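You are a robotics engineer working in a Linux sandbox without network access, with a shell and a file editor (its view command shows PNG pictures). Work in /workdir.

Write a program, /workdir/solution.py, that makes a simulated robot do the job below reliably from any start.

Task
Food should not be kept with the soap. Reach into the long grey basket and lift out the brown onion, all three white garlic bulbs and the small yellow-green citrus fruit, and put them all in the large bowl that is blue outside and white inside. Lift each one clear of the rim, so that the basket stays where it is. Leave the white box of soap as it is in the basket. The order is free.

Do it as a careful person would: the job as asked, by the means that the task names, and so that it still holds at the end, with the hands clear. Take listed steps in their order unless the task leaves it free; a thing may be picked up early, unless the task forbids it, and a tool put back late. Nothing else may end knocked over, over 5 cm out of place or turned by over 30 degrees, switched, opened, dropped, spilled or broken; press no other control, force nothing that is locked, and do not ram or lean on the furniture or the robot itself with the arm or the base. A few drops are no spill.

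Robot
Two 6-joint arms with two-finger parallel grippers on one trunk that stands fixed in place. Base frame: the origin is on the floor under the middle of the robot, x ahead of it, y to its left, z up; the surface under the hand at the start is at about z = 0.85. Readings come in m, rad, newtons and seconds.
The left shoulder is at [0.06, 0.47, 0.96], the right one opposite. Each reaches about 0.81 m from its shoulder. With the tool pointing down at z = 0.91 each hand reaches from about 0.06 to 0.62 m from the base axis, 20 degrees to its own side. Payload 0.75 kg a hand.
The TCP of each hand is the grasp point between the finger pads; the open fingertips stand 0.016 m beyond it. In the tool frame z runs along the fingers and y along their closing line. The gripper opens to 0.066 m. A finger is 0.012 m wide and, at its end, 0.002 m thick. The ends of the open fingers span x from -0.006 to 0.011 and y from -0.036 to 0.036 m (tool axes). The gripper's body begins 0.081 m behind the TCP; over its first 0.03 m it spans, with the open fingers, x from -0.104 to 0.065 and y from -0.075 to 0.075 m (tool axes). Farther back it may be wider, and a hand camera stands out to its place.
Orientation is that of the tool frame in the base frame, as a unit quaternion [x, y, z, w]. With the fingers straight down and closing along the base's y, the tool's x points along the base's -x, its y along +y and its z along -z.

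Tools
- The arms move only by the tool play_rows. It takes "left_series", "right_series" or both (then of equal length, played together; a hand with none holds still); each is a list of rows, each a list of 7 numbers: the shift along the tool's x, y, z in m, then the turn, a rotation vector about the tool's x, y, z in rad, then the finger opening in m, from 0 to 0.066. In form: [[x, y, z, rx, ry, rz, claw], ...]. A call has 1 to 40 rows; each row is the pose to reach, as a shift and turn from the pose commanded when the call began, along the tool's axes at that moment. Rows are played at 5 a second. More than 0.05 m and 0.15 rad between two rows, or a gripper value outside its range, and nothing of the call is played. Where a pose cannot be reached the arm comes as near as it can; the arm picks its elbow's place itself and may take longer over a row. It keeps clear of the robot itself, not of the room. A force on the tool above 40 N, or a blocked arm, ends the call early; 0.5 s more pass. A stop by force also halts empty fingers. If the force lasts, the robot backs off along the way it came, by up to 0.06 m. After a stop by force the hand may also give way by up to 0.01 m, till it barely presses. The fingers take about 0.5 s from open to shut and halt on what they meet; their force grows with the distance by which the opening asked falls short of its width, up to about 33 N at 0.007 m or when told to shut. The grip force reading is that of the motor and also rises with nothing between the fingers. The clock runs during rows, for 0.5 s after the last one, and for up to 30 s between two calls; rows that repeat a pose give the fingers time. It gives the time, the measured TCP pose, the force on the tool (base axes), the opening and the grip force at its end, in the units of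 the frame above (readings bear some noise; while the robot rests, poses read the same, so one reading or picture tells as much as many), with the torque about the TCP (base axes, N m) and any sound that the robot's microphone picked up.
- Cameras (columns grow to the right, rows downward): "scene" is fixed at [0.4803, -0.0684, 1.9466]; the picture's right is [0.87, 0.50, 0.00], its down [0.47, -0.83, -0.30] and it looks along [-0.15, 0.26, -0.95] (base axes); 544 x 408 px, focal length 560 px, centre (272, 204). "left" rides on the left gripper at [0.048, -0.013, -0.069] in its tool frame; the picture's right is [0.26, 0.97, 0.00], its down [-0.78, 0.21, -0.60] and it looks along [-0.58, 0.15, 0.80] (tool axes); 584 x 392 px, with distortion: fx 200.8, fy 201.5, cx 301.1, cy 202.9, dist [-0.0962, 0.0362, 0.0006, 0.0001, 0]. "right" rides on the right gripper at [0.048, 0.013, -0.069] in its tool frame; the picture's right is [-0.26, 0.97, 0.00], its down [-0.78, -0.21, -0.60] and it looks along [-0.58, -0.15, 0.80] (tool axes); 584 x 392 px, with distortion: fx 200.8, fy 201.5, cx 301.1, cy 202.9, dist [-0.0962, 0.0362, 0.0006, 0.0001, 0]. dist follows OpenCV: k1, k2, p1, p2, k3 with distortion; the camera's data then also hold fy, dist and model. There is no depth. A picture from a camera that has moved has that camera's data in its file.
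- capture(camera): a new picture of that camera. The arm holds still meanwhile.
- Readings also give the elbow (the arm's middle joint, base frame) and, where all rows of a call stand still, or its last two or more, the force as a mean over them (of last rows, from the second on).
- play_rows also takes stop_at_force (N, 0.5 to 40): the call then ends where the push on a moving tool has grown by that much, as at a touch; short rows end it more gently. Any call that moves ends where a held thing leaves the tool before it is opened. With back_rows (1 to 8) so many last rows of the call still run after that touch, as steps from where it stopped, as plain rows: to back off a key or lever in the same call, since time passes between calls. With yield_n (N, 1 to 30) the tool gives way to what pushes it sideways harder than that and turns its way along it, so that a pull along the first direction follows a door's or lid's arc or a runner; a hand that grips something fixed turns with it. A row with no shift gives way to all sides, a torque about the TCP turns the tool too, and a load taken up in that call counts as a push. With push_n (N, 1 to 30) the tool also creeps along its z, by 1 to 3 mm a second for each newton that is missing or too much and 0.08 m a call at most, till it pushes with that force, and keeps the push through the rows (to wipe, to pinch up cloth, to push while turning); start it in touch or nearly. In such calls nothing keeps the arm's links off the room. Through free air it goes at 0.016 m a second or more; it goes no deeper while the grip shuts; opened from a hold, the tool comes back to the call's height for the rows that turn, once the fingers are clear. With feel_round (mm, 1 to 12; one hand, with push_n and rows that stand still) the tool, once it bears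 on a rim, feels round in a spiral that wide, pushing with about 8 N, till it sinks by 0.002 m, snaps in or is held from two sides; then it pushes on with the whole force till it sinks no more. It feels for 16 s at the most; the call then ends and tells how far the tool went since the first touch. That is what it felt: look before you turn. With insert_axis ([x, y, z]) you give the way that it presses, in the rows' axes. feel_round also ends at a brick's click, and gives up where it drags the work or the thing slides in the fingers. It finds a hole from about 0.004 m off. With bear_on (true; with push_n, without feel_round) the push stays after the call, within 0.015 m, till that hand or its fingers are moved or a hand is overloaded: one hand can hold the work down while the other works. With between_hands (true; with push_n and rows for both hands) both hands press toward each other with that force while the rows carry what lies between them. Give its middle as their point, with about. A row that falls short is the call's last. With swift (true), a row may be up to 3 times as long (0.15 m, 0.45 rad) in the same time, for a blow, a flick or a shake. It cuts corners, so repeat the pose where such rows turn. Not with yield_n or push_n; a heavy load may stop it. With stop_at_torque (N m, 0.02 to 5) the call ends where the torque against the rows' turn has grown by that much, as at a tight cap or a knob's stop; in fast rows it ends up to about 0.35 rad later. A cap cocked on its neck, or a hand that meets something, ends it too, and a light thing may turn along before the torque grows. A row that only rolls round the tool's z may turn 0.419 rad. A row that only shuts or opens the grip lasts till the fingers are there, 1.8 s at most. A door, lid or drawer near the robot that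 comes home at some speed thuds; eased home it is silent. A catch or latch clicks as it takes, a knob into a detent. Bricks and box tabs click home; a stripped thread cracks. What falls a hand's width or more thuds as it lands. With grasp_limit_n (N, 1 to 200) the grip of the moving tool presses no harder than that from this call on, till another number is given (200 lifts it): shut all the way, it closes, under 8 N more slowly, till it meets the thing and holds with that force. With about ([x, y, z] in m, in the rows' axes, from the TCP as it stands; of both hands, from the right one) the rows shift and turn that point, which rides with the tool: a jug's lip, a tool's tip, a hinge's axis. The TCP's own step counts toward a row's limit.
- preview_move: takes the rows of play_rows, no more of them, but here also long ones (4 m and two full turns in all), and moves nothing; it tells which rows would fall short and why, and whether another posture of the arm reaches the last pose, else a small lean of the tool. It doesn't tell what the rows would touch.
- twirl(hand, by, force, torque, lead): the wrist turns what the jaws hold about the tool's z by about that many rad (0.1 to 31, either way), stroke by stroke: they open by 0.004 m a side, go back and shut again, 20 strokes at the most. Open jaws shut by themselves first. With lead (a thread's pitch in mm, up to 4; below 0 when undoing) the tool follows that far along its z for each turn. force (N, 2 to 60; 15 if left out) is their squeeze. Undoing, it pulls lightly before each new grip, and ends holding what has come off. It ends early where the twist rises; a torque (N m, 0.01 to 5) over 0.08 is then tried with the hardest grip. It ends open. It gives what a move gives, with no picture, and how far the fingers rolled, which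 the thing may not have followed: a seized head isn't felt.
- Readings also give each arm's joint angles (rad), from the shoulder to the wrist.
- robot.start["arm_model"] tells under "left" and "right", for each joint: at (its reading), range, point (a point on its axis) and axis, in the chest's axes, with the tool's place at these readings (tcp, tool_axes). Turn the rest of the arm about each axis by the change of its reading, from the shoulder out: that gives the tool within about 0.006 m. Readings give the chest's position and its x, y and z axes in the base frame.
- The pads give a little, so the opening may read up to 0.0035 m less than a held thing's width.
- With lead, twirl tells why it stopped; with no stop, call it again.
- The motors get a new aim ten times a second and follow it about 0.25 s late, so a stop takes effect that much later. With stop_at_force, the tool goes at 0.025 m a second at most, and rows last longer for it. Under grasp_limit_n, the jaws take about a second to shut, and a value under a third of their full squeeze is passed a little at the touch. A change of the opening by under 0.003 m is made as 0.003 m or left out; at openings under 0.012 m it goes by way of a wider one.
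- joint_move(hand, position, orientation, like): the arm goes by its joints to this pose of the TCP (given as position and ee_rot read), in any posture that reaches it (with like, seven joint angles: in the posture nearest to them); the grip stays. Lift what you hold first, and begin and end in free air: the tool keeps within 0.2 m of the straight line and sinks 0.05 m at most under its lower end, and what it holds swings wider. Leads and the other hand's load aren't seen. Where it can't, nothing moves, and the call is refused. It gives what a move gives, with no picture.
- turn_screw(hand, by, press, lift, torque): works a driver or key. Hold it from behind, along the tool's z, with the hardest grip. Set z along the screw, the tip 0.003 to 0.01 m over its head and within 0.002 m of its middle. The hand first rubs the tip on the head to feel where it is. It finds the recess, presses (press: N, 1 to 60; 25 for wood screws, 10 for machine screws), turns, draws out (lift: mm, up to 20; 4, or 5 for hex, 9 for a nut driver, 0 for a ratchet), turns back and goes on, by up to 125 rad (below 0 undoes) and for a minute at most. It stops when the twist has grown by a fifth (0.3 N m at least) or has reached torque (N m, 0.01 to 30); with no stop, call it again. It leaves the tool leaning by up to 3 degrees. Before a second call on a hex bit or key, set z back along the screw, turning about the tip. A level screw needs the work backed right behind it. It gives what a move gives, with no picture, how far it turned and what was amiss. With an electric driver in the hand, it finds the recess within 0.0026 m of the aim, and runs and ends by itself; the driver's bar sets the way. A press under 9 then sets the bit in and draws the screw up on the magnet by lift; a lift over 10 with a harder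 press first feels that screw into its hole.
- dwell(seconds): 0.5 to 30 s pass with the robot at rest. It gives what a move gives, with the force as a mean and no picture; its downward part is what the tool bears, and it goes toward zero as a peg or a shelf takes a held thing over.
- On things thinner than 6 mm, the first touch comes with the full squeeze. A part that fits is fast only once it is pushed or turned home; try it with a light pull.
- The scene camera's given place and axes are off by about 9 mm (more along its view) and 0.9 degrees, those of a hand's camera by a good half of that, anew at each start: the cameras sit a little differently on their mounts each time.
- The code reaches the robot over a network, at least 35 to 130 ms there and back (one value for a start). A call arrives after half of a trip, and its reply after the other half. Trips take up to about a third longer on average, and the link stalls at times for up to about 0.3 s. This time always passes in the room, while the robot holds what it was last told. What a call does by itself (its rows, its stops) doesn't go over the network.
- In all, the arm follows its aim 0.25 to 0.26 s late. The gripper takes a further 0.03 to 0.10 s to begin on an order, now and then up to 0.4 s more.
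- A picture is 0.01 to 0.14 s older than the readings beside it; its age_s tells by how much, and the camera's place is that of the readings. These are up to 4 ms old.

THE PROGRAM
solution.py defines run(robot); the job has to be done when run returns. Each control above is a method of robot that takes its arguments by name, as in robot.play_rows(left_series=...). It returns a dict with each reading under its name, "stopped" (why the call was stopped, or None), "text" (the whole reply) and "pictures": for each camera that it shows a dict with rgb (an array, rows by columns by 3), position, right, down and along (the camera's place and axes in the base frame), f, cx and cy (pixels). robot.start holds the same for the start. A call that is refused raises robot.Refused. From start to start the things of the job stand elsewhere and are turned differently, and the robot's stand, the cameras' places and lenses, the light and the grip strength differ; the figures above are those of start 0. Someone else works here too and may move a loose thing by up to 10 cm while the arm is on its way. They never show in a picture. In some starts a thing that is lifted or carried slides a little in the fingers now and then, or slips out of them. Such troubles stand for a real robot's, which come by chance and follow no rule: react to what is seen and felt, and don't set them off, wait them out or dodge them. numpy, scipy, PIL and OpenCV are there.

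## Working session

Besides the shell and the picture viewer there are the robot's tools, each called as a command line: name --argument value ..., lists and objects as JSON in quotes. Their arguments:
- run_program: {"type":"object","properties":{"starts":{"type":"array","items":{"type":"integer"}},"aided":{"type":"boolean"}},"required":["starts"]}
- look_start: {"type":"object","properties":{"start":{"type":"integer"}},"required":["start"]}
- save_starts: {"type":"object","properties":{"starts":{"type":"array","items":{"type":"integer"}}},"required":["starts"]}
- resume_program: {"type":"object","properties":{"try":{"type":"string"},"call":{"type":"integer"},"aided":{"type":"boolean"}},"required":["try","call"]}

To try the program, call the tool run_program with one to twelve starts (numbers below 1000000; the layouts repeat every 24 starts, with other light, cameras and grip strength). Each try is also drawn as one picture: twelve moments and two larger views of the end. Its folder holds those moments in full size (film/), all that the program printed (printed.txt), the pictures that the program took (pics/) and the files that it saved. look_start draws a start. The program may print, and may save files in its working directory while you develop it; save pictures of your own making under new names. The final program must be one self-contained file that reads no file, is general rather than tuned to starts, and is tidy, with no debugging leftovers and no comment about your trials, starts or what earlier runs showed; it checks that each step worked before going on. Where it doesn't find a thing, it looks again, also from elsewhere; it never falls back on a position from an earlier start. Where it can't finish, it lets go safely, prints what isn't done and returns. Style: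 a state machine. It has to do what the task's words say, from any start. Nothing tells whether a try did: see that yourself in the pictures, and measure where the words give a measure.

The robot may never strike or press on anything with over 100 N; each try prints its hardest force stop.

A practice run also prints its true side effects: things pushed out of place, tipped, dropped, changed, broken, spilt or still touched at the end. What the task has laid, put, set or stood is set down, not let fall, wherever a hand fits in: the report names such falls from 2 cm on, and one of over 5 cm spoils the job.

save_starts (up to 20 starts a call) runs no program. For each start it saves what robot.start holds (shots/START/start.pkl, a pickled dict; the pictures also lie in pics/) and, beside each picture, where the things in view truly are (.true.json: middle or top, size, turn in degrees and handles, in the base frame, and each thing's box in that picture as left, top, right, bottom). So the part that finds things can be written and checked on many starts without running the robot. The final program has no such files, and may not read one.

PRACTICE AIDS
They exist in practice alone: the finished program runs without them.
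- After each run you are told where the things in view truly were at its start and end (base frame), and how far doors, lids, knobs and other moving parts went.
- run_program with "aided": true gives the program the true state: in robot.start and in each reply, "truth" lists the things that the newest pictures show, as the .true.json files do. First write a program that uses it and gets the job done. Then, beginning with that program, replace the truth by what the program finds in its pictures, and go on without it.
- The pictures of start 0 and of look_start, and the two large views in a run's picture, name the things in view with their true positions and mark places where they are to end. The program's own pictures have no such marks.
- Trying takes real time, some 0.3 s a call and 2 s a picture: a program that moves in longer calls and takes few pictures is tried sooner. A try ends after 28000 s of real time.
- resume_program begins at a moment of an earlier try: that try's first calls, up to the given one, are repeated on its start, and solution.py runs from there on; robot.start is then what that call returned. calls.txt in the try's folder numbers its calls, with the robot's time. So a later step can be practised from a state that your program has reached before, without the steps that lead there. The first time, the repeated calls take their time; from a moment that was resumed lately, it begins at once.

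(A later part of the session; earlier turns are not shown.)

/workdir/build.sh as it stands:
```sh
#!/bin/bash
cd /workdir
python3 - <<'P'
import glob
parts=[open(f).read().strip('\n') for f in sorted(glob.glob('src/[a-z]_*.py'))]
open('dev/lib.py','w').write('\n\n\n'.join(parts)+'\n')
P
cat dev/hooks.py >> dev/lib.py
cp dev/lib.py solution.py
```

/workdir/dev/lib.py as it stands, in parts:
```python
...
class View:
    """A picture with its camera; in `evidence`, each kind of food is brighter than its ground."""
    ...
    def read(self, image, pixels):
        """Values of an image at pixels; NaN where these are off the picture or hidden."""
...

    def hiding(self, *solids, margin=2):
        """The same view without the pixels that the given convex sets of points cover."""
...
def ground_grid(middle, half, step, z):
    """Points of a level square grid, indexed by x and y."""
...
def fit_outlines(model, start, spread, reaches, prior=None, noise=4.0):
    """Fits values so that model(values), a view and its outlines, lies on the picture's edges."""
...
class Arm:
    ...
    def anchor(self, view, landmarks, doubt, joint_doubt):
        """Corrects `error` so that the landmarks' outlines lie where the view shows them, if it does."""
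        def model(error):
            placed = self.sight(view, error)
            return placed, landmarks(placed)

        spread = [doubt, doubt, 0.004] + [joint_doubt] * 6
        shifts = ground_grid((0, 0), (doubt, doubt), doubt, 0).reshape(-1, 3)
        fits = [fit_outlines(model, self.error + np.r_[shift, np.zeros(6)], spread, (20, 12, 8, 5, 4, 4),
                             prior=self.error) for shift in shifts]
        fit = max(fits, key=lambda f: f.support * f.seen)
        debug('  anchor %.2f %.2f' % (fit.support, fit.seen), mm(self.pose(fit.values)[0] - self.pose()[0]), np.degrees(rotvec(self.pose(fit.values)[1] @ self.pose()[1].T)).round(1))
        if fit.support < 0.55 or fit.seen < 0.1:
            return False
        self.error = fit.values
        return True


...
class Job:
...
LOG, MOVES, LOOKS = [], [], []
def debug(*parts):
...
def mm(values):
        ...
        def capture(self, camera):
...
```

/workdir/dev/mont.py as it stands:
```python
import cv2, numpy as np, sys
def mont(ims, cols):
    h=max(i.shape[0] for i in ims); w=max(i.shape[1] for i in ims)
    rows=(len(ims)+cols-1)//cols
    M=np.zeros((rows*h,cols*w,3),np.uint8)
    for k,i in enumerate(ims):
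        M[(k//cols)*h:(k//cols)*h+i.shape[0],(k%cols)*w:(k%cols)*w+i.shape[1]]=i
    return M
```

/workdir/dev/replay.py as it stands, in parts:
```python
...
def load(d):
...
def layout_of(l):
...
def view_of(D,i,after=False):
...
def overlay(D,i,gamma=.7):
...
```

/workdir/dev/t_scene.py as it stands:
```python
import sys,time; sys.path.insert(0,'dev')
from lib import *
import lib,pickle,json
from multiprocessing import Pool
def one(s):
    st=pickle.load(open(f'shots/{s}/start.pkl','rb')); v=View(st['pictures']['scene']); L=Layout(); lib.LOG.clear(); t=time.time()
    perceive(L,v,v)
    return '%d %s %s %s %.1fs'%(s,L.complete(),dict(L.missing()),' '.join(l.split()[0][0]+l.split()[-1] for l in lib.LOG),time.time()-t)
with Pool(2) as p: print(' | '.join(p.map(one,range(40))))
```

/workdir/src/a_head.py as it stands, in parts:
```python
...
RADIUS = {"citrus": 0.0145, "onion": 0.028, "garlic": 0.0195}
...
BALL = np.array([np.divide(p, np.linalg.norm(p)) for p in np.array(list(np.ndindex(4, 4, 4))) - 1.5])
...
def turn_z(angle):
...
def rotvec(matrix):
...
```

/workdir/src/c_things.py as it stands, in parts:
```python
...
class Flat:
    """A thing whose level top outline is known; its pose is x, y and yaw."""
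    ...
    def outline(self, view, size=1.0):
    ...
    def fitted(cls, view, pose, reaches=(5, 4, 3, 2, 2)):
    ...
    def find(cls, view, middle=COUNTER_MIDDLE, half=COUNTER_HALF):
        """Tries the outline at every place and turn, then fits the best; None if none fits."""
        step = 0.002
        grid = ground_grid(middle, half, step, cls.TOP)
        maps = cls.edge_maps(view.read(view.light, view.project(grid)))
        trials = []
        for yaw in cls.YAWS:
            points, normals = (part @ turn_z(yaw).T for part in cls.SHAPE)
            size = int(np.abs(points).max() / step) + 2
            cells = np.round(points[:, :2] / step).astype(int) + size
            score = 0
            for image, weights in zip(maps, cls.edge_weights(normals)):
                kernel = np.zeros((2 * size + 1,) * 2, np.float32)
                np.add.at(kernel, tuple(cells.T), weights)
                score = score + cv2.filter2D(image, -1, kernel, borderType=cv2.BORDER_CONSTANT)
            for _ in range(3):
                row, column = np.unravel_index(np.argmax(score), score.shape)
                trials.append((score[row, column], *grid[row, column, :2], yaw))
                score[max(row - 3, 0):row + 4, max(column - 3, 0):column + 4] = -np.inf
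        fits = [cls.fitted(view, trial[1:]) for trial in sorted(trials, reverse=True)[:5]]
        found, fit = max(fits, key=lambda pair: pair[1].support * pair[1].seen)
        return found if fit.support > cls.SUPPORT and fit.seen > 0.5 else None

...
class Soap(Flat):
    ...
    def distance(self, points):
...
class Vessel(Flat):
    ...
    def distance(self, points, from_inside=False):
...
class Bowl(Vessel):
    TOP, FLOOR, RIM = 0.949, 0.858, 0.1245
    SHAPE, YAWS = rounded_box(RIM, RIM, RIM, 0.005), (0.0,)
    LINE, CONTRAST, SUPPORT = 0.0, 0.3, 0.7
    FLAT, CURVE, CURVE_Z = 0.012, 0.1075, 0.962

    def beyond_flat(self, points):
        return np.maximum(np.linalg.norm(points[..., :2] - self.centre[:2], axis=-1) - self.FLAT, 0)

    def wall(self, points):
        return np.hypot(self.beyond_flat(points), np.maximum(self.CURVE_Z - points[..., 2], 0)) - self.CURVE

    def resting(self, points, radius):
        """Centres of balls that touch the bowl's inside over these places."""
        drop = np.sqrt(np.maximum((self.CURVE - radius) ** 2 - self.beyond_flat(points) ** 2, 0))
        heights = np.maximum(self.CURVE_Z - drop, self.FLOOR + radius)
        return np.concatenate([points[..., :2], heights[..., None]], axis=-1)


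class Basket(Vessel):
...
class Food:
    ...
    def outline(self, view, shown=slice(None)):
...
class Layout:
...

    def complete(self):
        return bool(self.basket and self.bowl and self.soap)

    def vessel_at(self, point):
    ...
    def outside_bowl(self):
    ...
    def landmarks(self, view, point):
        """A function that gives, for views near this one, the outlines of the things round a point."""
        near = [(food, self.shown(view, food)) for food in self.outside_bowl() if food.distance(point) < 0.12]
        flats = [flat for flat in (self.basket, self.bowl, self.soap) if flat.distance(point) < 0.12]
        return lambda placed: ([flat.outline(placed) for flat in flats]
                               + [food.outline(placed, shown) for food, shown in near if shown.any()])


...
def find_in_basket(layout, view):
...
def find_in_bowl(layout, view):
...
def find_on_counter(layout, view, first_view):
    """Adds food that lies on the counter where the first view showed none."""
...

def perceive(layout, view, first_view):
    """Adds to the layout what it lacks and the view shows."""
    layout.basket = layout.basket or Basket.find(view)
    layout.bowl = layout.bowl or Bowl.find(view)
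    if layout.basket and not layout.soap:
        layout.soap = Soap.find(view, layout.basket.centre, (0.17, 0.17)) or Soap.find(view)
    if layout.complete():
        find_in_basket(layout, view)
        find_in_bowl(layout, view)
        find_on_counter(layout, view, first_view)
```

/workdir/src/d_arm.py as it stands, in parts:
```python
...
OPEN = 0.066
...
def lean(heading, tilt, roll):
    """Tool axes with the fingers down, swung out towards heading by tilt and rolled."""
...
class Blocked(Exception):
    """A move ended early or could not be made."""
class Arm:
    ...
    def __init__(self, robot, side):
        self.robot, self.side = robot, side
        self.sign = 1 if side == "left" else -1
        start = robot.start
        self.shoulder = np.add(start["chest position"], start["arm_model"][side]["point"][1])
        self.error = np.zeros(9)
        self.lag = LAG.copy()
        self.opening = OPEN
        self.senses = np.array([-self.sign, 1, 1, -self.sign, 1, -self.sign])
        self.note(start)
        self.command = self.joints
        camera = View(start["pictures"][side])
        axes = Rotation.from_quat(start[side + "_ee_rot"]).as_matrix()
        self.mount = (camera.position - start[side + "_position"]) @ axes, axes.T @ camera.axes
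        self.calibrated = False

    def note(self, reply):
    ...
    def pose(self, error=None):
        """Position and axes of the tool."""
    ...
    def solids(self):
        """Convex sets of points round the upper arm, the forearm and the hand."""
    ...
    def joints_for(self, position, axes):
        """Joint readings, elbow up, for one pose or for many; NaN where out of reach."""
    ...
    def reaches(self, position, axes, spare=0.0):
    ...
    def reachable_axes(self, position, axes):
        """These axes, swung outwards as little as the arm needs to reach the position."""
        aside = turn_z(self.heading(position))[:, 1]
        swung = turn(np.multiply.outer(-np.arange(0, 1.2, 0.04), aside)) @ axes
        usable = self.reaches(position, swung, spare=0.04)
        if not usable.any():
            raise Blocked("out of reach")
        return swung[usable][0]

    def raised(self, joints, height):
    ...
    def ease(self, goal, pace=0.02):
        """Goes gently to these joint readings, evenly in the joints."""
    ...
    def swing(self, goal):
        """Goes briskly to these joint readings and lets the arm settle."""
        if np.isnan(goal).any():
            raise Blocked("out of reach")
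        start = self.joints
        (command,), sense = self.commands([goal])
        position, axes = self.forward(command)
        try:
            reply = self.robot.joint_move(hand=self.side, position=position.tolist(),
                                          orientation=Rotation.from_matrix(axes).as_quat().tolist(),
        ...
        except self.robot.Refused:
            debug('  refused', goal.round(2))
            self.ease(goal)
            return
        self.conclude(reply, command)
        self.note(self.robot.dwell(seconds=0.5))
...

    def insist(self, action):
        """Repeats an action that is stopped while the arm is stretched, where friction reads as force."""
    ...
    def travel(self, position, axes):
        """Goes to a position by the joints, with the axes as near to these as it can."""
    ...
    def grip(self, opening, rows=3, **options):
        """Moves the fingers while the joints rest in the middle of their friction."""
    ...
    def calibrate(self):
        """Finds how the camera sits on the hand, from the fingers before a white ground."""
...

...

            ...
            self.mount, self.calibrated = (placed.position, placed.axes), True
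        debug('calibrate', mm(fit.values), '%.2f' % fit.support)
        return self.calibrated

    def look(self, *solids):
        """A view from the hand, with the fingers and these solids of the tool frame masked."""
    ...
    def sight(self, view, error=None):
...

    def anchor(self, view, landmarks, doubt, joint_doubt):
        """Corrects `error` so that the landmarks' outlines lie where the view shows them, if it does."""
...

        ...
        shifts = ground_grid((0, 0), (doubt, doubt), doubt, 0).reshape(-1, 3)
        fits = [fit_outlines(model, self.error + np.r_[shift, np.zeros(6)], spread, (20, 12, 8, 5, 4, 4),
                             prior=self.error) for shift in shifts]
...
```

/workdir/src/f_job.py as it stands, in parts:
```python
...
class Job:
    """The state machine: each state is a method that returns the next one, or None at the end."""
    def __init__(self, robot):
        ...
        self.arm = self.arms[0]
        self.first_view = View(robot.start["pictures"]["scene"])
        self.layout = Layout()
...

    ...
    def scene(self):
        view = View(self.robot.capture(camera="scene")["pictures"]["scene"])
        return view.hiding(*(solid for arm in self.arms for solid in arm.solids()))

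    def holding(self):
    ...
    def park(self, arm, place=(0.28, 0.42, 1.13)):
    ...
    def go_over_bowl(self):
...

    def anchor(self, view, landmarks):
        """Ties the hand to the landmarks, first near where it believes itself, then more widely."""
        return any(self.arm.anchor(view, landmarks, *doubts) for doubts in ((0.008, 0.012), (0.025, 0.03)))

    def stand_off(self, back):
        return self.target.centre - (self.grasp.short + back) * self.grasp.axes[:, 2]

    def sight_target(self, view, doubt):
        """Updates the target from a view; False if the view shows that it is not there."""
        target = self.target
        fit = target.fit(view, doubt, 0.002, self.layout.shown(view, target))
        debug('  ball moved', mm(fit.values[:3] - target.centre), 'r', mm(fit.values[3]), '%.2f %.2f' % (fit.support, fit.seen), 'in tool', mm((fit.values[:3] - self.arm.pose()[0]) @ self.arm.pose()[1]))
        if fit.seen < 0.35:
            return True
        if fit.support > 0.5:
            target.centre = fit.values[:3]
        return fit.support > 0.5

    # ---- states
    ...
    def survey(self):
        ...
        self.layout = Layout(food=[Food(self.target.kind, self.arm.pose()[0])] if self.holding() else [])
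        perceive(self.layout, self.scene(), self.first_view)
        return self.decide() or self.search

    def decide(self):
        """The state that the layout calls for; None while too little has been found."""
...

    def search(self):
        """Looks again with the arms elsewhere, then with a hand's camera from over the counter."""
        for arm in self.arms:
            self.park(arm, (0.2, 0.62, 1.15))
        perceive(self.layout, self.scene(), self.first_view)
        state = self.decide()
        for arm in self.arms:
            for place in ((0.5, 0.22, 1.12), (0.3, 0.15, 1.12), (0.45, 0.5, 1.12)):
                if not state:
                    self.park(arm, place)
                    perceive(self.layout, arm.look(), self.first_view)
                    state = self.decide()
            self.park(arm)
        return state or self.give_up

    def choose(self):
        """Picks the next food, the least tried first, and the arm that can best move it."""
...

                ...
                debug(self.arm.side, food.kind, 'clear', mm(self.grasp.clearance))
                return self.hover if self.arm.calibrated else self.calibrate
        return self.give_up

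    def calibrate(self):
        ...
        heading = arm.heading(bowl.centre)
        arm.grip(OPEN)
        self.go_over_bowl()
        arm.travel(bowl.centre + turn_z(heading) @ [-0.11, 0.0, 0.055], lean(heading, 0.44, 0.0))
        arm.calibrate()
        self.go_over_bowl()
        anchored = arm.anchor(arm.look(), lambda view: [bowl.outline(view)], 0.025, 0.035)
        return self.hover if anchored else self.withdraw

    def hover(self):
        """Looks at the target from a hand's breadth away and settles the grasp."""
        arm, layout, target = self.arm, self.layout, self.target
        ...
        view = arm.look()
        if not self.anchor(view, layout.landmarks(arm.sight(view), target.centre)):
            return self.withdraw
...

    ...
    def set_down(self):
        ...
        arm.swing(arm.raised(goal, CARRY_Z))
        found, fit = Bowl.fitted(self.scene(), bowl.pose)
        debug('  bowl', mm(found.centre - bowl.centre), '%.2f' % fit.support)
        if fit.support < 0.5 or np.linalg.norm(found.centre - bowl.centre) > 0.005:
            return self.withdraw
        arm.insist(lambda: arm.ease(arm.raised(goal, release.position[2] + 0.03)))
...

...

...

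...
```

View /workdir/view/a.png

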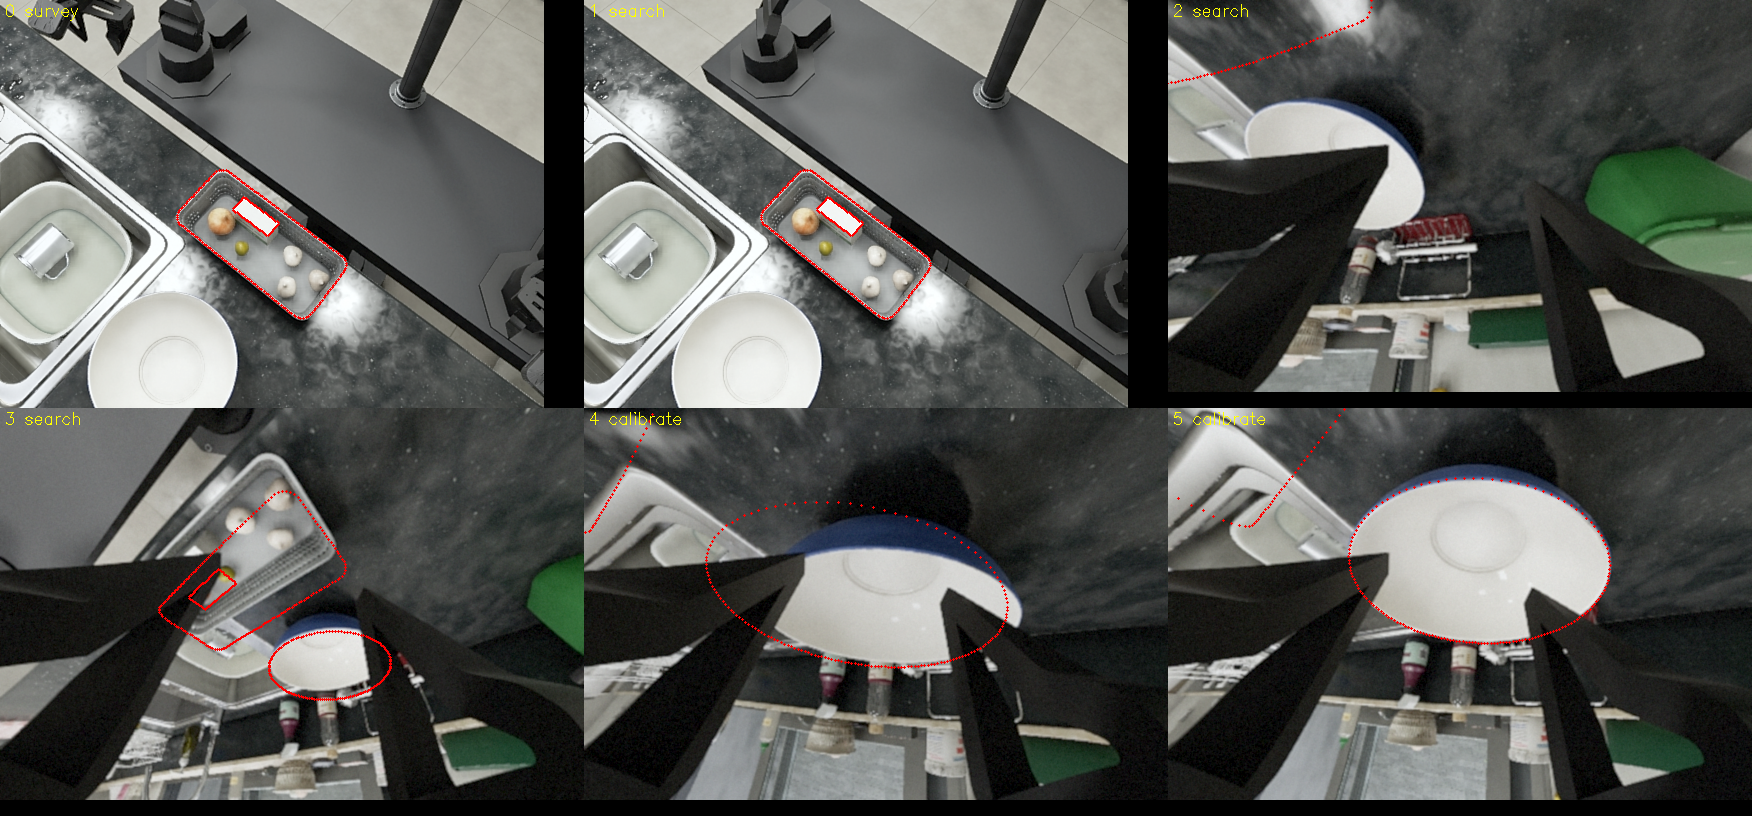

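```bash
cd /workdir; cat > dev/t_mask.py <<'E'
from replay import *
v=View(load('015_start18')['looks'][0]['pic']); 
f=Bowl.fitted; 
def spy(cls,view,pose,reaches=(5,4,3,2,2)):
    r=Flat.fitted.__func__(cls,view,pose,reaches); print(np.round(pose,3),r[1].values.round(3),'%.2f %.2f'%r[1][1:]); return r
Bowl.fitted=classmethod(spy); Bowl.find(v)
ims=[]
for d,st,k in(('015_start14','hover',0),('015_start14','hover',2),('015_start14','hover',4),('015_start14','carry',0),('015_start22','hover',0),('015_start22','carry',4)):
    D=load(d); i=[i for i,l in enumerate(D['looks']) if l['state']==st][k]; a,v=view_of(D,i,True)
    im=overlay(D,i,.5); im[cv2.morphologyEx(v.hidden,cv2.MORPH_GRADIENT,np.ones((2,2)))>0]=(0,255,255); ims.append(im)
cv2.imwrite('view/a.png',mont(ims,3))
E
python3 dev/t_mask.py
```

```text
[ 0.616 -0.008  0.   ] [ 6.230e-01 -1.000e-03 -0.000e+00  1.003e+00] 0.61 0.68
[ 0.608 -0.01   0.   ] [ 6.220e-01 -1.000e-03 -0.000e+00  1.005e+00] 0.60 0.68
[0.412 0.196 0.   ] [0.412 0.197 0.001 0.995] 0.22 0.83
```

View /workdir/view/a.png

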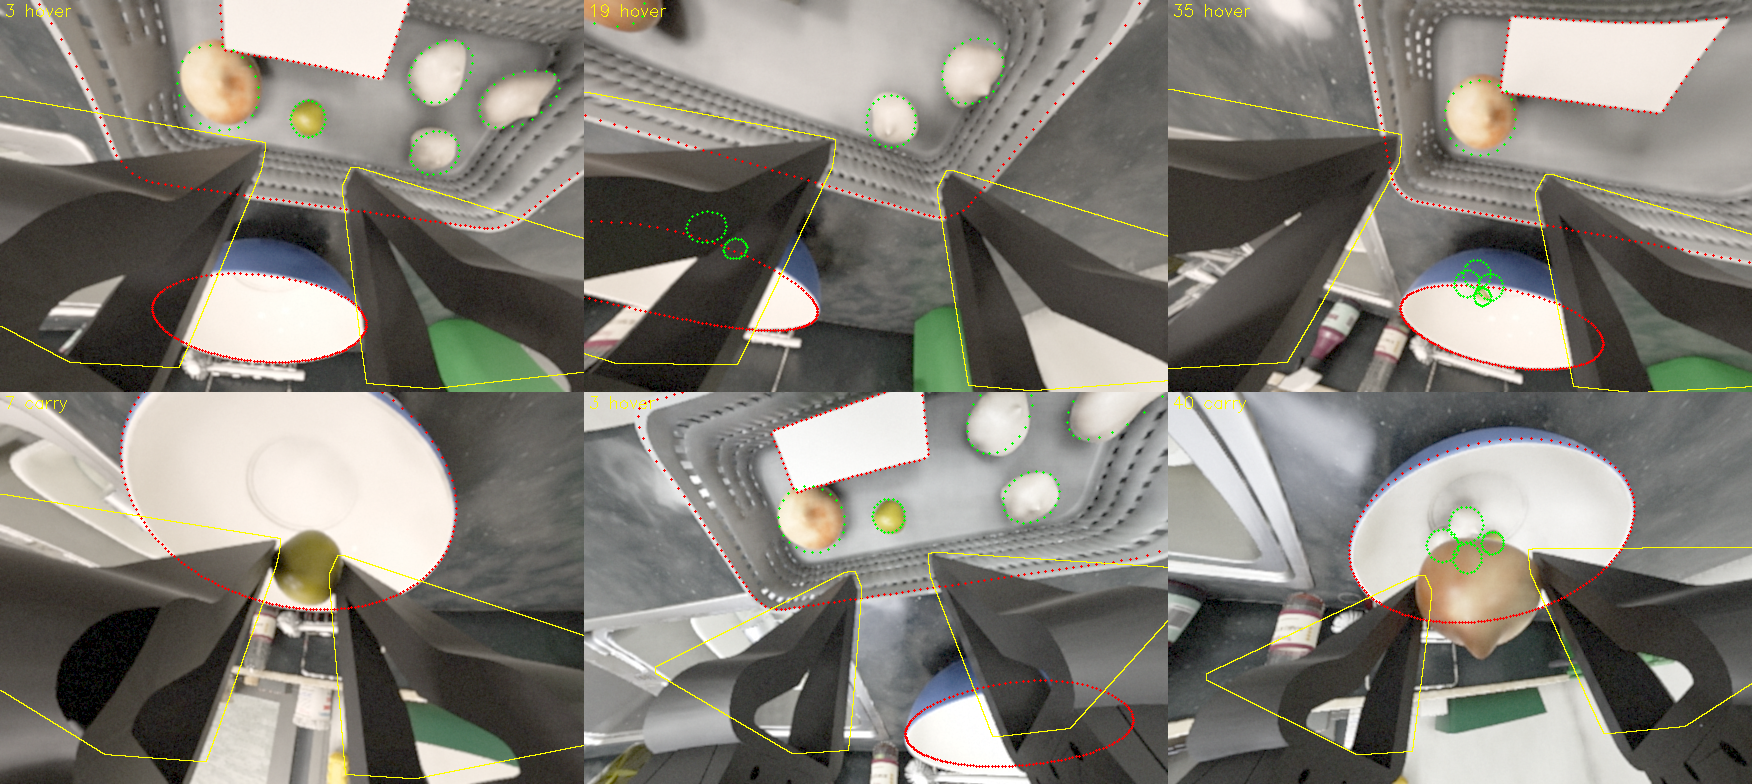

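```bash
cd /workdir; python3 - <<'P'
def sub(path, old, new, count=1):
    s=open(path).read(); assert old in s, (path, old); open(path,'w').write(s.replace(old,new,count))
p='src/c_things.py'
sub(p,"LINE, CONTRAST, SUPPORT = 0.0, 0.3, 0.7","LINE, CONTRAST, SUPPORT = 0.0, 0.3, 0.45")
sub(p,"if fit.support > cls.SUPPORT and fit.seen > 0.5 else None","if fit.support > cls.SUPPORT and fit.support * fit.seen > 0.3 else None")
s=open(p).read()
s=s[:s.index("def perceive(")]+'''def perceive(layout, view, first_view):
    """Adds to the layout what it lacks and the view shows."""
    layout.basket = layout.basket or Basket.find(view)
    layout.bowl = layout.bowl or Bowl.find(view)
    if layout.basket:
        layout.soap = layout.soap or Soap.find(view, layout.basket.centre, (0.17, 0.17))
    if layout.soap:
        find_in_basket(layout, view)
    if layout.bowl:
        find_in_bowl(layout, view)
    if layout.complete():
        find_on_counter(layout, view, first_view)
'''
s=s.replace('''    def complete(self):
        return bool(self.basket and self.bowl and self.soap)
''','''    def flats(self):
        return [flat for flat in (self.basket, self.bowl, self.soap) if flat]

    def complete(self):
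        return len(self.flats()) == 3
''')
s=s.replace("flats = [flat for flat in (self.basket, self.bowl, self.soap) if flat.distance(point) < 0.12]","flats = [flat for flat in self.flats() if flat.distance(point) < 0.12]")
open(p,'w').write(s)
p='src/d_arm.py'
sub(p,'''        usable = self.reaches(position, swung, spare=0.04)
        if not usable.any():
            raise Blocked("out of reach")
        return swung[usable][0]
''','''        usable = swung[self.reaches(position, swung, spare=0.04)]
        if not len(usable):
            raise Blocked("out of reach")
        return usable[np.argmax(self.joints_for(position, usable)[:, 2] > 0.6)]
''')
sub(p,'''"""These axes, swung outwards as little as the arm needs to reach the position."""''','''"""These axes, swung outwards as little as the arm needs to reach the position with ease."""''')
sub(p,"            self.ease(goal)\n","            self.insist(lambda: self.ease(goal))\n")
sub(p,"(20, 12, 8, 5, 4, 4)","(20, 12, 8, 6, 5, 5)")
p='src/f_job.py'
s=open(p).read()
a=s.index("    def search("); b=s.index("    def choose(")
s=s[:a]+'''    def search(self):
        """Looks again with the arms elsewhere, then with the hands' cameras from over the counter."""
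        layout = self.layout
        for arm in self.arms:
            self.park(arm, (0.2, 0.62, 1.15))
        perceive(layout, self.scene(), self.first_view)
        state = self.decide()
        for arm in self.arms:
            places = [vessel.centre[:2] for vessel in (layout.bowl, layout.basket) if vessel]
            for place in places + [(x, y * arm.sign) for x, y in ((0.6, 0.3), (0.4, 0.1), (0.4, 0.45))]:
                if not state and self.look_over(arm, place):
                    state = self.decide()
            self.park(arm)
        return state or self.give_up

'''+s[b:]
s=s.replace('''    def anchor(self, view, landmarks):
        """Ties the hand to the landmarks, first near where it believes itself, then more widely."""
        return any(self.arm.anchor(view, landmarks, *doubts) for doubts in ((0.008, 0.012), (0.025, 0.03)))
''','''    def look_over(self, arm, place):
        """Adds to the layout what the hand's camera shows of a place; False if that is too far off."""
        heading = arm.heading(place)
        position = np.r_[place, 1.1] - 0.06 * turn_z(heading)[:, 0]
        if np.linalg.norm(position - arm.shoulder) > 0.68 or position[1] * arm.sign < -0.1:
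            return False
        arm.travel(position, lean(heading, -0.1, 0.0))
        view, known = arm.look(), self.layout.flats()
        if known:
            arm.anchor(view, lambda placed: [flat.outline(placed) for flat in known])
        perceive(self.layout, arm.sight(view), self.first_view)
        return True
''')
s=s.replace("self.anchor(view","arm.anchor(view").replace("lambda view: [bowl.outline(view)], 0.025, 0.035)","lambda view: [bowl.outline(view)])")
open(p,'w').write(s)
p='src/d_arm.py'
s=open(p).read()
s=s[:s.index("    def anchor(")]+'''    def anchor(self, view, landmarks):
        """Corrects `error` so that the landmarks' outlines lie where the view shows them, if it does."""
        def model(error):
            placed = self.sight(view, error)
            return placed, landmarks(placed)

        for doubt, joint_doubt in ((0.008, 0.012), (0.025, 0.035))[not self.anchored:]:
            spread = [doubt, doubt, 0.004] + [joint_doubt] * 6
            shifts = ground_grid((0, 0), (doubt, doubt), doubt, 0).reshape(-1, 3)
            fits = [fit_outlines(model, self.error + np.r_[shift, np.zeros(6)], spread, (20, 12, 8, 6, 5, 5),
                                 prior=self.error) for shift in shifts]
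            fit = max(fits, key=lambda f: f.support * f.seen)
            debug('  anchor %.2f %.2f' % (fit.support, fit.seen), mm(self.pose(fit.values)[0] - self.pose()[0]), np.degrees(rotvec(self.pose(fit.values)[1] @ self.pose()[1].T)).round(1))
            if fit.support > 0.6 and fit.seen > 0.1:
                self.error, self.anchored = fit.values, True
                return True
        return False
'''
s=s.replace("        self.calibrated = False\n","        self.calibrated = self.anchored = False\n")
open(p,'w').write(s)
P
./build.sh; cat > dev/t_anchor.py <<'E'
from replay import *
from multiprocessing import Pool
def one(d):
    D=load(d); out=[]; rng=np.random.default_rng(0)
    for i,l in enumerate(D['looks']):
        if l['state'] not in('hover','carry') or l['camera']=='scene': continue
        r=[]
        for shift in(0,.02,.06):
            a,v=view_of(D,i); a.anchored=True; L=layout_of(l); e0=a.error.copy(); ang=rng.uniform(0,6.28); a.error=a.error+np.r_[shift*np.cos(ang),shift*np.sin(ang),np.zeros(7)]; lib.LOG.clear()
            if l['state']=='hover': ok=a.anchor(v,L.landmarks(a.sight(v),l['target'][1]))
            else: ok=a.anchor(a.look(1.3*RADIUS[l['target'][0]]*BALL+[0,0,.004]),lambda p:[L.bowl.outline(p)])
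            if shift==0: ref=a.pose()[0]; r.append(lib.LOG[-1].split()[1][1:])
            else: r.append(('%s'%lib.LOG[-1].split()[1][1:])+('=%.0f'%(1e3*np.linalg.norm(a.pose()[0]-ref)) if ok else 'x'))
        out.append(l['state'][0]+' '.join(r))
    return d[4:]+' '+' | '.join(out)
with Pool(2) as p: print('\n'.join(p.map(one,sys.argv[1:])))
E
time python3 dev/t_anchor.py 015_start14 015_start22 015_start7 015_start4; python3 dev/t_scene.py | tr '|' '\n' | grep -v "True {}"
```

```text
start14 h.73 .70=1 .28x | c.93 .91=1 .93=2 | h.84 .86=1 .36x | c.92 .95=1 .70=10 | h.64 .69=3 .24x | c.93 .93=1 .32x | h.68 .68=2 .31x | c.93 .90=2 .93=4 | h.82 .86=1 .51x | c.96 .95=3 .09x
start22 h.84 .83=1 .21x | c.93 .93=2 .94=5 | h.83 .84=1 .33x | c.85 .85=1 .51x | h.70 .70=1 .29x | c.86 .84=1 .93=4 | h.90 .91=2 .56x | c.83 .82=2 .85=5 | h.96 .95=1 .25x | c.97 .95=1 .96=2
start7 h.79 .80=1 .28x | c.94 .83=2 .41x | h.84 .86=1 .34x | c.79 .83=1 .48x | h.76 .68=2 .25x | c.77 .83=1 .93=4 | h.78 .74=2 .64=16 | c.87 .90=2 .90=5 | h.87 .87=1 .28x | c.78 .87=2 .95=6
start4 h.81 .78=1 .28x | c.00 .99=1 .43x | h.83 .83=1 .42x | c.99 .97=1 .99=3 | h.80 .77=4 .25x | c.97 .98=1 .97=4 | h.88 .89=2 .36x | c.99 .99=2 .44x | h.94 .95=1 .27x | c.98 .00=2 .33x
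real	0m37.546s
user	1m12.502s
sys	0m0.310s
```

```bash
cd /workdir; python3 - <<'P'
def sub(path, old, new, count=1):
    s=open(path).read(); assert old in s, (path, old); open(path,'w').write(s.replace(old,new,count))
p='src/d_arm.py'
s=open(p).read()
s=s[:s.index("    def anchor(")]+'''    def anchor(self, view, landmarks):
        """Corrects `error` so that the landmarks' outlines lie where the view shows them, if it does.

        At first, and after a failure, it also looks far from where the hand believes itself to be.
        """
        def model(error):
            placed = self.sight(view, error)
            return placed, landmarks(placed)

        priors = [(self.error, 0.008, 0.012)] + ([] if self.anchored else [(np.zeros(9), 0.025, 0.035)])
        fits = [fit_outlines(model, prior + np.r_[shift, np.zeros(6)], [doubt, doubt, 0.004] + [joint_doubt] * 6,
                             (20, 12, 8, 6, 5, 5), prior=prior)
                for prior, doubt, joint_doubt in priors
                for shift in ground_grid((0, 0), (doubt, doubt), doubt, 0).reshape(-1, 3)]
        fit = max(fits, key=lambda f: f.support * f.seen)
        debug('  anchor %.2f %.2f' % (fit.support, fit.seen), mm(self.pose(fit.values)[0] - self.pose()[0]), np.degrees(rotvec(self.pose(fit.values)[1] @ self.pose()[1].T)).round(1))
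        self.anchored = fit.support > 0.55 and fit.seen > 0.1
        if self.anchored:
            self.error = fit.values
        return self.anchored
'''
s=s.replace('''        debug('calibrate', mm(fit.values), '%.2f' % fit.support)
        return self.calibrated
''','''        debug('calibrate', mm(fit.values), '%.2f' % fit.support)
''')
open(p,'w').write(s)
p='src/f_job.py'
sub(p,'''        view = View(self.robot.capture(camera="scene")["pictures"]["scene"])
        return view.hiding(*(solid for arm in self.arms for solid in arm.solids()))
''','''        return self.without_arms(View(self.robot.capture(camera="scene")["pictures"]["scene"]))

    def without_arms(self, view):
        return view.hiding(*(solid for arm in self.arms for solid in arm.solids()))

    def has_moved(self, flat):
        """Whether a new picture of the scene shows the thing elsewhere than the survey did."""
        (old, before), (new, after) = (flat.fitted(view, flat.pose)
                                       for view in (self.without_arms(self.survey_view), self.scene()))
        debug('  moved?', mm(new.centre - old.centre), '%.2f %.2f' % (before.support, after.support))
        return after.support < 0.6 * before.support or np.linalg.norm(new.centre - old.centre) > 0.005
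''')
sub(p,'''        found, fit = Bowl.fitted(self.scene(), bowl.pose)
        debug('  bowl', mm(found.centre - bowl.centre), '%.2f' % fit.support)
        if fit.support < 0.5 or np.linalg.norm(found.centre - bowl.centre) > 0.005:
''','''        if self.has_moved(bowl):
''')
sub(p,'''        perceive(self.layout, self.scene(), self.first_view)
        return self.decide() or self.search''','''        self.survey_view = self.scene()
        perceive(self.layout, self.survey_view, self.first_view)
        return self.decide() or self.search''')
sub(p,'''self.first_view = View(robot.start''','''self.first_view = self.survey_view = View(robot.start''')
sub(p,"return self.hover if self.arm.calibrated else self.calibrate","return self.hover if self.arm.calibrated and self.arm.anchored else self.calibrate")
s=open(p).read()
a=s.index("        arm.grip(OPEN)\n"); b=s.index("    def hover(")
s=s[:a]+'''        arm.grip(OPEN)
        self.go_over_bowl()
        if not arm.calibrated:
            arm.travel(bowl.centre + turn_z(heading) @ [-0.1, 0.0, 0.055], lean(heading, 0.44, 0.0))
            arm.calibrate()
            self.go_over_bowl()
        anchored = arm.anchor(arm.look(), lambda view: [bowl.outline(view)])
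        return self.hover if anchored and (arm.calibrated or self.rounds > 8) else self.withdraw

'''+s[b:]
open(p,'w').write(s)
P
cat > dev/trouble.py <<'E'


# ---- rehearsed troubles (development only)
_run = run


def run(robot):
    count = Counter()
    over, survey = Job.go_over_bowl, Job.survey

    def dropping(self):
        if self.holding():
            count['carry'] += 1
            share = DROPS.get(count['carry'])
            if share is not None:
                arm = self.arm; p, R = arm.pose(); goal = p + share * (self.layout.bowl.centre - p) * [1, 1, 0]
                arm.travel(goal, R); arm.grip(OPEN, rows=4); arm.grip(0.0, rows=5); debug('  DROPPED')
        over(self)

    def fooled(self):
        state = survey(self); count['survey'] += 1
        what = FOOL.get(count['survey']); L = self.layout
        if what == 'bowl':
            L.bowl = Bowl(L.bowl.pose + [-.02, .07, 0])
        if what == 'basket':
            d = np.array([.02, .05, 0]); L.basket = Basket(L.basket.pose + d); L.soap = Soap(L.soap.pose + d)
            for f in L.outside_bowl(): f.centre += d
        return state
    fooled.__name__ = 'survey'
    Job.go_over_bowl, Job.survey = dropping, fooled
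    try: _run(robot)
    finally: Job.go_over_bowl, Job.survey = over, survey
E
./build.sh
```

```text
(no output)
```

run_program --starts '[18,100,101,102,103,104]'

```text
start 18: the program ran to its end; ended at 211 s after 167 calls; force stops 1, the hardest at 40 N; side effects: none; picture: runs/016_start18/film.png
truly, at the start (base frame, m): onion middle [0.336, -0.116, 0.88], turned -93.0 degrees; serving bowl top [0.611, 0.001, 0.858], turned 159.0 degrees; garlic bulb middle [0.309, 0.111, 0.869], turned 1.0 degrees; garlic bulb middle [0.301, 0.04, 0.87], turned -92.0 degrees; garlic bulb middle [0.36, 0.069, 0.871], turned -40.0 degrees; calamansi middle [0.352, -0.05, 0.867], turned -90.0 degrees; grey basket middle [0.33, -0.019, 0.885], turned -90.0 degrees; laundry soap box middle [0.295, -0.059, 0.884], turned -90.0 degrees; serving bowl middle [0.611, 0.001, 0.9], turned 159.0 degrees
truly, at the end (base frame, m): onion middle [0.614, -0.001, 0.887], turned 142.0 degrees; serving bowl top [0.611, 0.001, 0.858], turned 158.0 degrees; garlic bulb middle [0.614, 0.044, 0.874], turned -93.0 degrees; garlic bulb middle [0.631, -0.039, 0.875], turned -107.0 degrees; garlic bulb middle [0.661, -0.001, 0.878], turned -42.0 degrees; calamansi middle [0.645, 0.03, 0.871], turned -84.0 degrees; grey basket middle [0.33, -0.019, 0.885], turned -90.0 degrees; laundry soap box middle [0.295, -0.059, 0.884], turned -90.0 degrees
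truly, parts that move: right pan cupboard door turns from 0 (shut) to 90 (open) degrees: 0 at the start, 0 to 0 on the way, 0 at the end
Done: the onion, the three garlic bulbs and the citrus fruit are in the bowl.

start 100: the program ran to its end; ended at 199 s after 157 calls; force stops 0; side effects: none; picture: runs/016_start100/film.png
truly, at the start (base frame, m): onion middle [0.336, -0.098, 0.88], turned -93.0 degrees; serving bowl top [0.635, 0.062, 0.858], turned -142.0 degrees; garlic bulb middle [0.309, 0.129, 0.869], turned 1.0 degrees; garlic bulb middle [0.301, 0.058, 0.87], turned -92.0 degrees; garlic bulb middle [0.36, 0.087, 0.871], turned -40.0 degrees; calamansi middle [0.352, -0.031, 0.867], turned -90.0 degrees; grey basket middle [0.33, -0.001, 0.885], turned -90.0 degrees; laundry soap box middle [0.295, -0.041, 0.884], turned -90.0 degrees; serving bowl middle [0.635, 0.062, 0.9], turned -142.0 degrees
truly, at the end (base frame, m): onion middle [0.624, 0.069, 0.885], turned 87.0 degrees; serving bowl top [0.635, 0.062, 0.858], turned -142.0 degrees; garlic bulb middle [0.693, 0.052, 0.885], turned -117.0 degrees; garlic bulb middle [0.639, 0.021, 0.874], turned -106.0 degrees; garlic bulb middle [0.671, 0.079, 0.875], turned -71.0 degrees; calamansi middle [0.662, 0.048, 0.871], turned -103.0 degrees; grey basket middle [0.33, -0.001, 0.885], turned -90.0 degrees
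Done: the onion, the three garlic bulbs and the citrus fruit are in the bowl.

start 101: the program ran to its end; ended at 199 s after 157 calls; force stops 0; side effects: none; picture: runs/016_start101/film.png
truly, at the start (base frame, m): onion middle [0.336, 0.046, 0.88], turned -93.0 degrees; serving bowl top [0.683, 0.121, 0.858], turned -87.0 degrees; garlic bulb middle [0.309, 0.273, 0.869], turned 1.0 degrees; garlic bulb middle [0.301, 0.202, 0.87], turned -92.0 degrees; garlic bulb middle [0.36, 0.231, 0.871], turned -40.0 degrees; calamansi middle [0.352, 0.113, 0.867], turned -90.0 degrees; grey basket middle [0.33, 0.143, 0.885], turned -90.0 degrees; laundry soap box middle [0.295, 0.103, 0.884], turned -90.0 degrees
truly, at the end (base frame, m): onion middle [0.664, 0.102, 0.877], turned -132.0 degrees; serving bowl top [0.683, 0.121, 0.858], turned -87.0 degrees; garlic bulb middle [0.724, 0.106, 0.874], turned 75.0 degrees; garlic bulb middle [0.725, 0.143, 0.877], turned -102.0 degrees; garlic bulb middle [0.687, 0.13, 0.875], turned -96.0 degrees; calamansi middle [0.702, 0.085, 0.871], turned 63.0 degrees; grey basket middle [0.33, 0.143, 0.885], turned -90.0 degrees; laundry soap box middle [0.294, 0.104, 0.884], turned -91.0 degrees
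truly, parts that move: food waste caddy lid turns from 0 (shut) to 108 (open) degrees: -0 at the start, -0 to -0 on the way, -0 at the end; food waste caddy handle turns from -94 (shut) to 94 (open) degrees: -94 at the start, -94 to -94 on the way, -94 at the end
Done: the onion, the three garlic bulbs and the citrus fruit are in the bowl.

start 102: the program ran to its end; ended at 184 s after 157 calls; force stops 0; side effects: garlic bulb was let fall 4 cm into its place; picture: runs/016_start102/film.png
truly, at the start (base frame, m): onion middle [0.4, 0.053, 0.88], turned -93.0 degrees; serving bowl top [0.655, 0.036, 0.858], turned -117.0 degrees; garlic bulb middle [0.373, 0.28, 0.869], turned 1.0 degrees; garlic bulb middle [0.365, 0.209, 0.87], turned -92.0 degrees; garlic bulb middle [0.424, 0.238, 0.871], turned -40.0 degrees; calamansi middle [0.416, 0.12, 0.867], turned -90.0 degrees; grey basket middle [0.394, 0.15, 0.885], turned -90.0 degrees; laundry soap box middle [0.359, 0.11, 0.884], turned -90.0 degrees
truly, at the end (base frame, m): onion middle [0.688, 0.063, 0.888], turned -107.0 degrees; serving bowl top [0.655, 0.036, 0.858], turned -117.0 degrees; garlic bulb middle [0.645, -0.009, 0.874], turned 73.0 degrees; garlic bulb middle [0.701, 0.023, 0.876], turned -106.0 degrees; garlic bulb middle [0.659, 0.028, 0.877], turned -72.0 degrees; calamansi middle [0.677, -0.003, 0.871], turned -82.0 degrees; grey basket middle [0.394, 0.15, 0.885], turned -90.0 degrees; laundry soap box middle [0.359, 0.111, 0.884], turned -91.0 degrees
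Done: the onion, the three garlic bulbs and the citrus fruit are in the bowl.

start 103: the program ran to its end; ended at 202 s after 157 calls; force stops 0; side effects: none; picture: runs/016_start103/film.png
truly, at the start (base frame, m): onion middle [0.386, -0.083, 0.88], turned -93.0 degrees; serving bowl top [0.682, 0.095, 0.858], turned 78.0 degrees; garlic bulb middle [0.359, 0.144, 0.869], turned 1.0 degrees; garlic bulb middle [0.351, 0.073, 0.87], turned -92.0 degrees; garlic bulb middle [0.41, 0.102, 0.871], turned -40.0 degrees; calamansi middle [0.402, -0.016, 0.867], turned -90.0 degrees; grey basket middle [0.38, 0.014, 0.885], turned -90.0 degrees; laundry soap box middle [0.345, -0.026, 0.884], turned -90.0 degrees
truly, at the end (base frame, m): onion middle [0.732, 0.09, 0.891], turned 89.0 degrees; serving bowl top [0.682, 0.095, 0.858], turned 78.0 degrees; garlic bulb middle [0.713, 0.125, 0.873], turned 80.0 degrees; garlic bulb middle [0.675, 0.082, 0.875], turned -99.0 degrees; garlic bulb middle [0.71, 0.057, 0.878], turned -112.0 degrees; calamansi middle [0.705, 0.093, 0.871], turned -116.0 degrees; grey basket middle [0.38, 0.014, 0.885], turned -90.0 degrees
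truly, parts that move: food waste caddy lid turns from 0 (shut) to 108 (open) degrees: -0 at the start, -0 to -0 on the way, -0 at the end; right pan cupboard door turns from 0 (shut) to 90 (open) degrees: 0 at the start, 0 to 0 on the way, 0 at the end
Done: the onion, the three garlic bulbs and the citrus fruit are in the bowl.

start 104: the program ran to its end; ended at 187 s after 158 calls; force stops 0; side effects: none; picture: runs/016_start104/film.png
truly, at the start (base frame, m): onion middle [0.336, -0.046, 0.88], turned -93.0 degrees; serving bowl top [0.611, 0.15, 0.858], turned 28.0 degrees; garlic bulb middle [0.309, 0.181, 0.869], turned 1.0 degrees; garlic bulb middle [0.301, 0.11, 0.87], turned -92.0 degrees; garlic bulb middle [0.36, 0.139, 0.871], turned -40.0 degrees; calamansi middle [0.352, 0.021, 0.867], turned -90.0 degrees; grey basket middle [0.33, 0.051, 0.885], turned -90.0 degrees; laundry soap box middle [0.295, 0.011, 0.884], turned -90.0 degrees; serving bowl middle [0.611, 0.15, 0.9], turned 28.0 degrees
truly, at the end (base frame, m): onion middle [0.582, 0.174, 0.885], turned 86.0 degrees; serving bowl top [0.611, 0.15, 0.858], turned 28.0 degrees; garlic bulb middle [0.64, 0.111, 0.876], turned 36.0 degrees; garlic bulb middle [0.637, 0.171, 0.874], turned -142.0 degrees; garlic bulb middle [0.605, 0.127, 0.875], turned -40.0 degrees; calamansi middle [0.635, 0.141, 0.871], turned -105.0 degrees; grey basket middle [0.33, 0.051, 0.885], turned -90.0 degrees
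truly, parts that move: food waste caddy lid turns from 0 (shut) to 108 (open) degrees: -0 at the start, -0 to -0 on the way, -0 at the end; food waste caddy handle turns from -94 (shut) to 94 (open) degrees: -94 at the start, -94 to -94 on the way, -94 at the end
Done: the onion, the three garlic bulbs and the citrus fruit are in the bowl.
```

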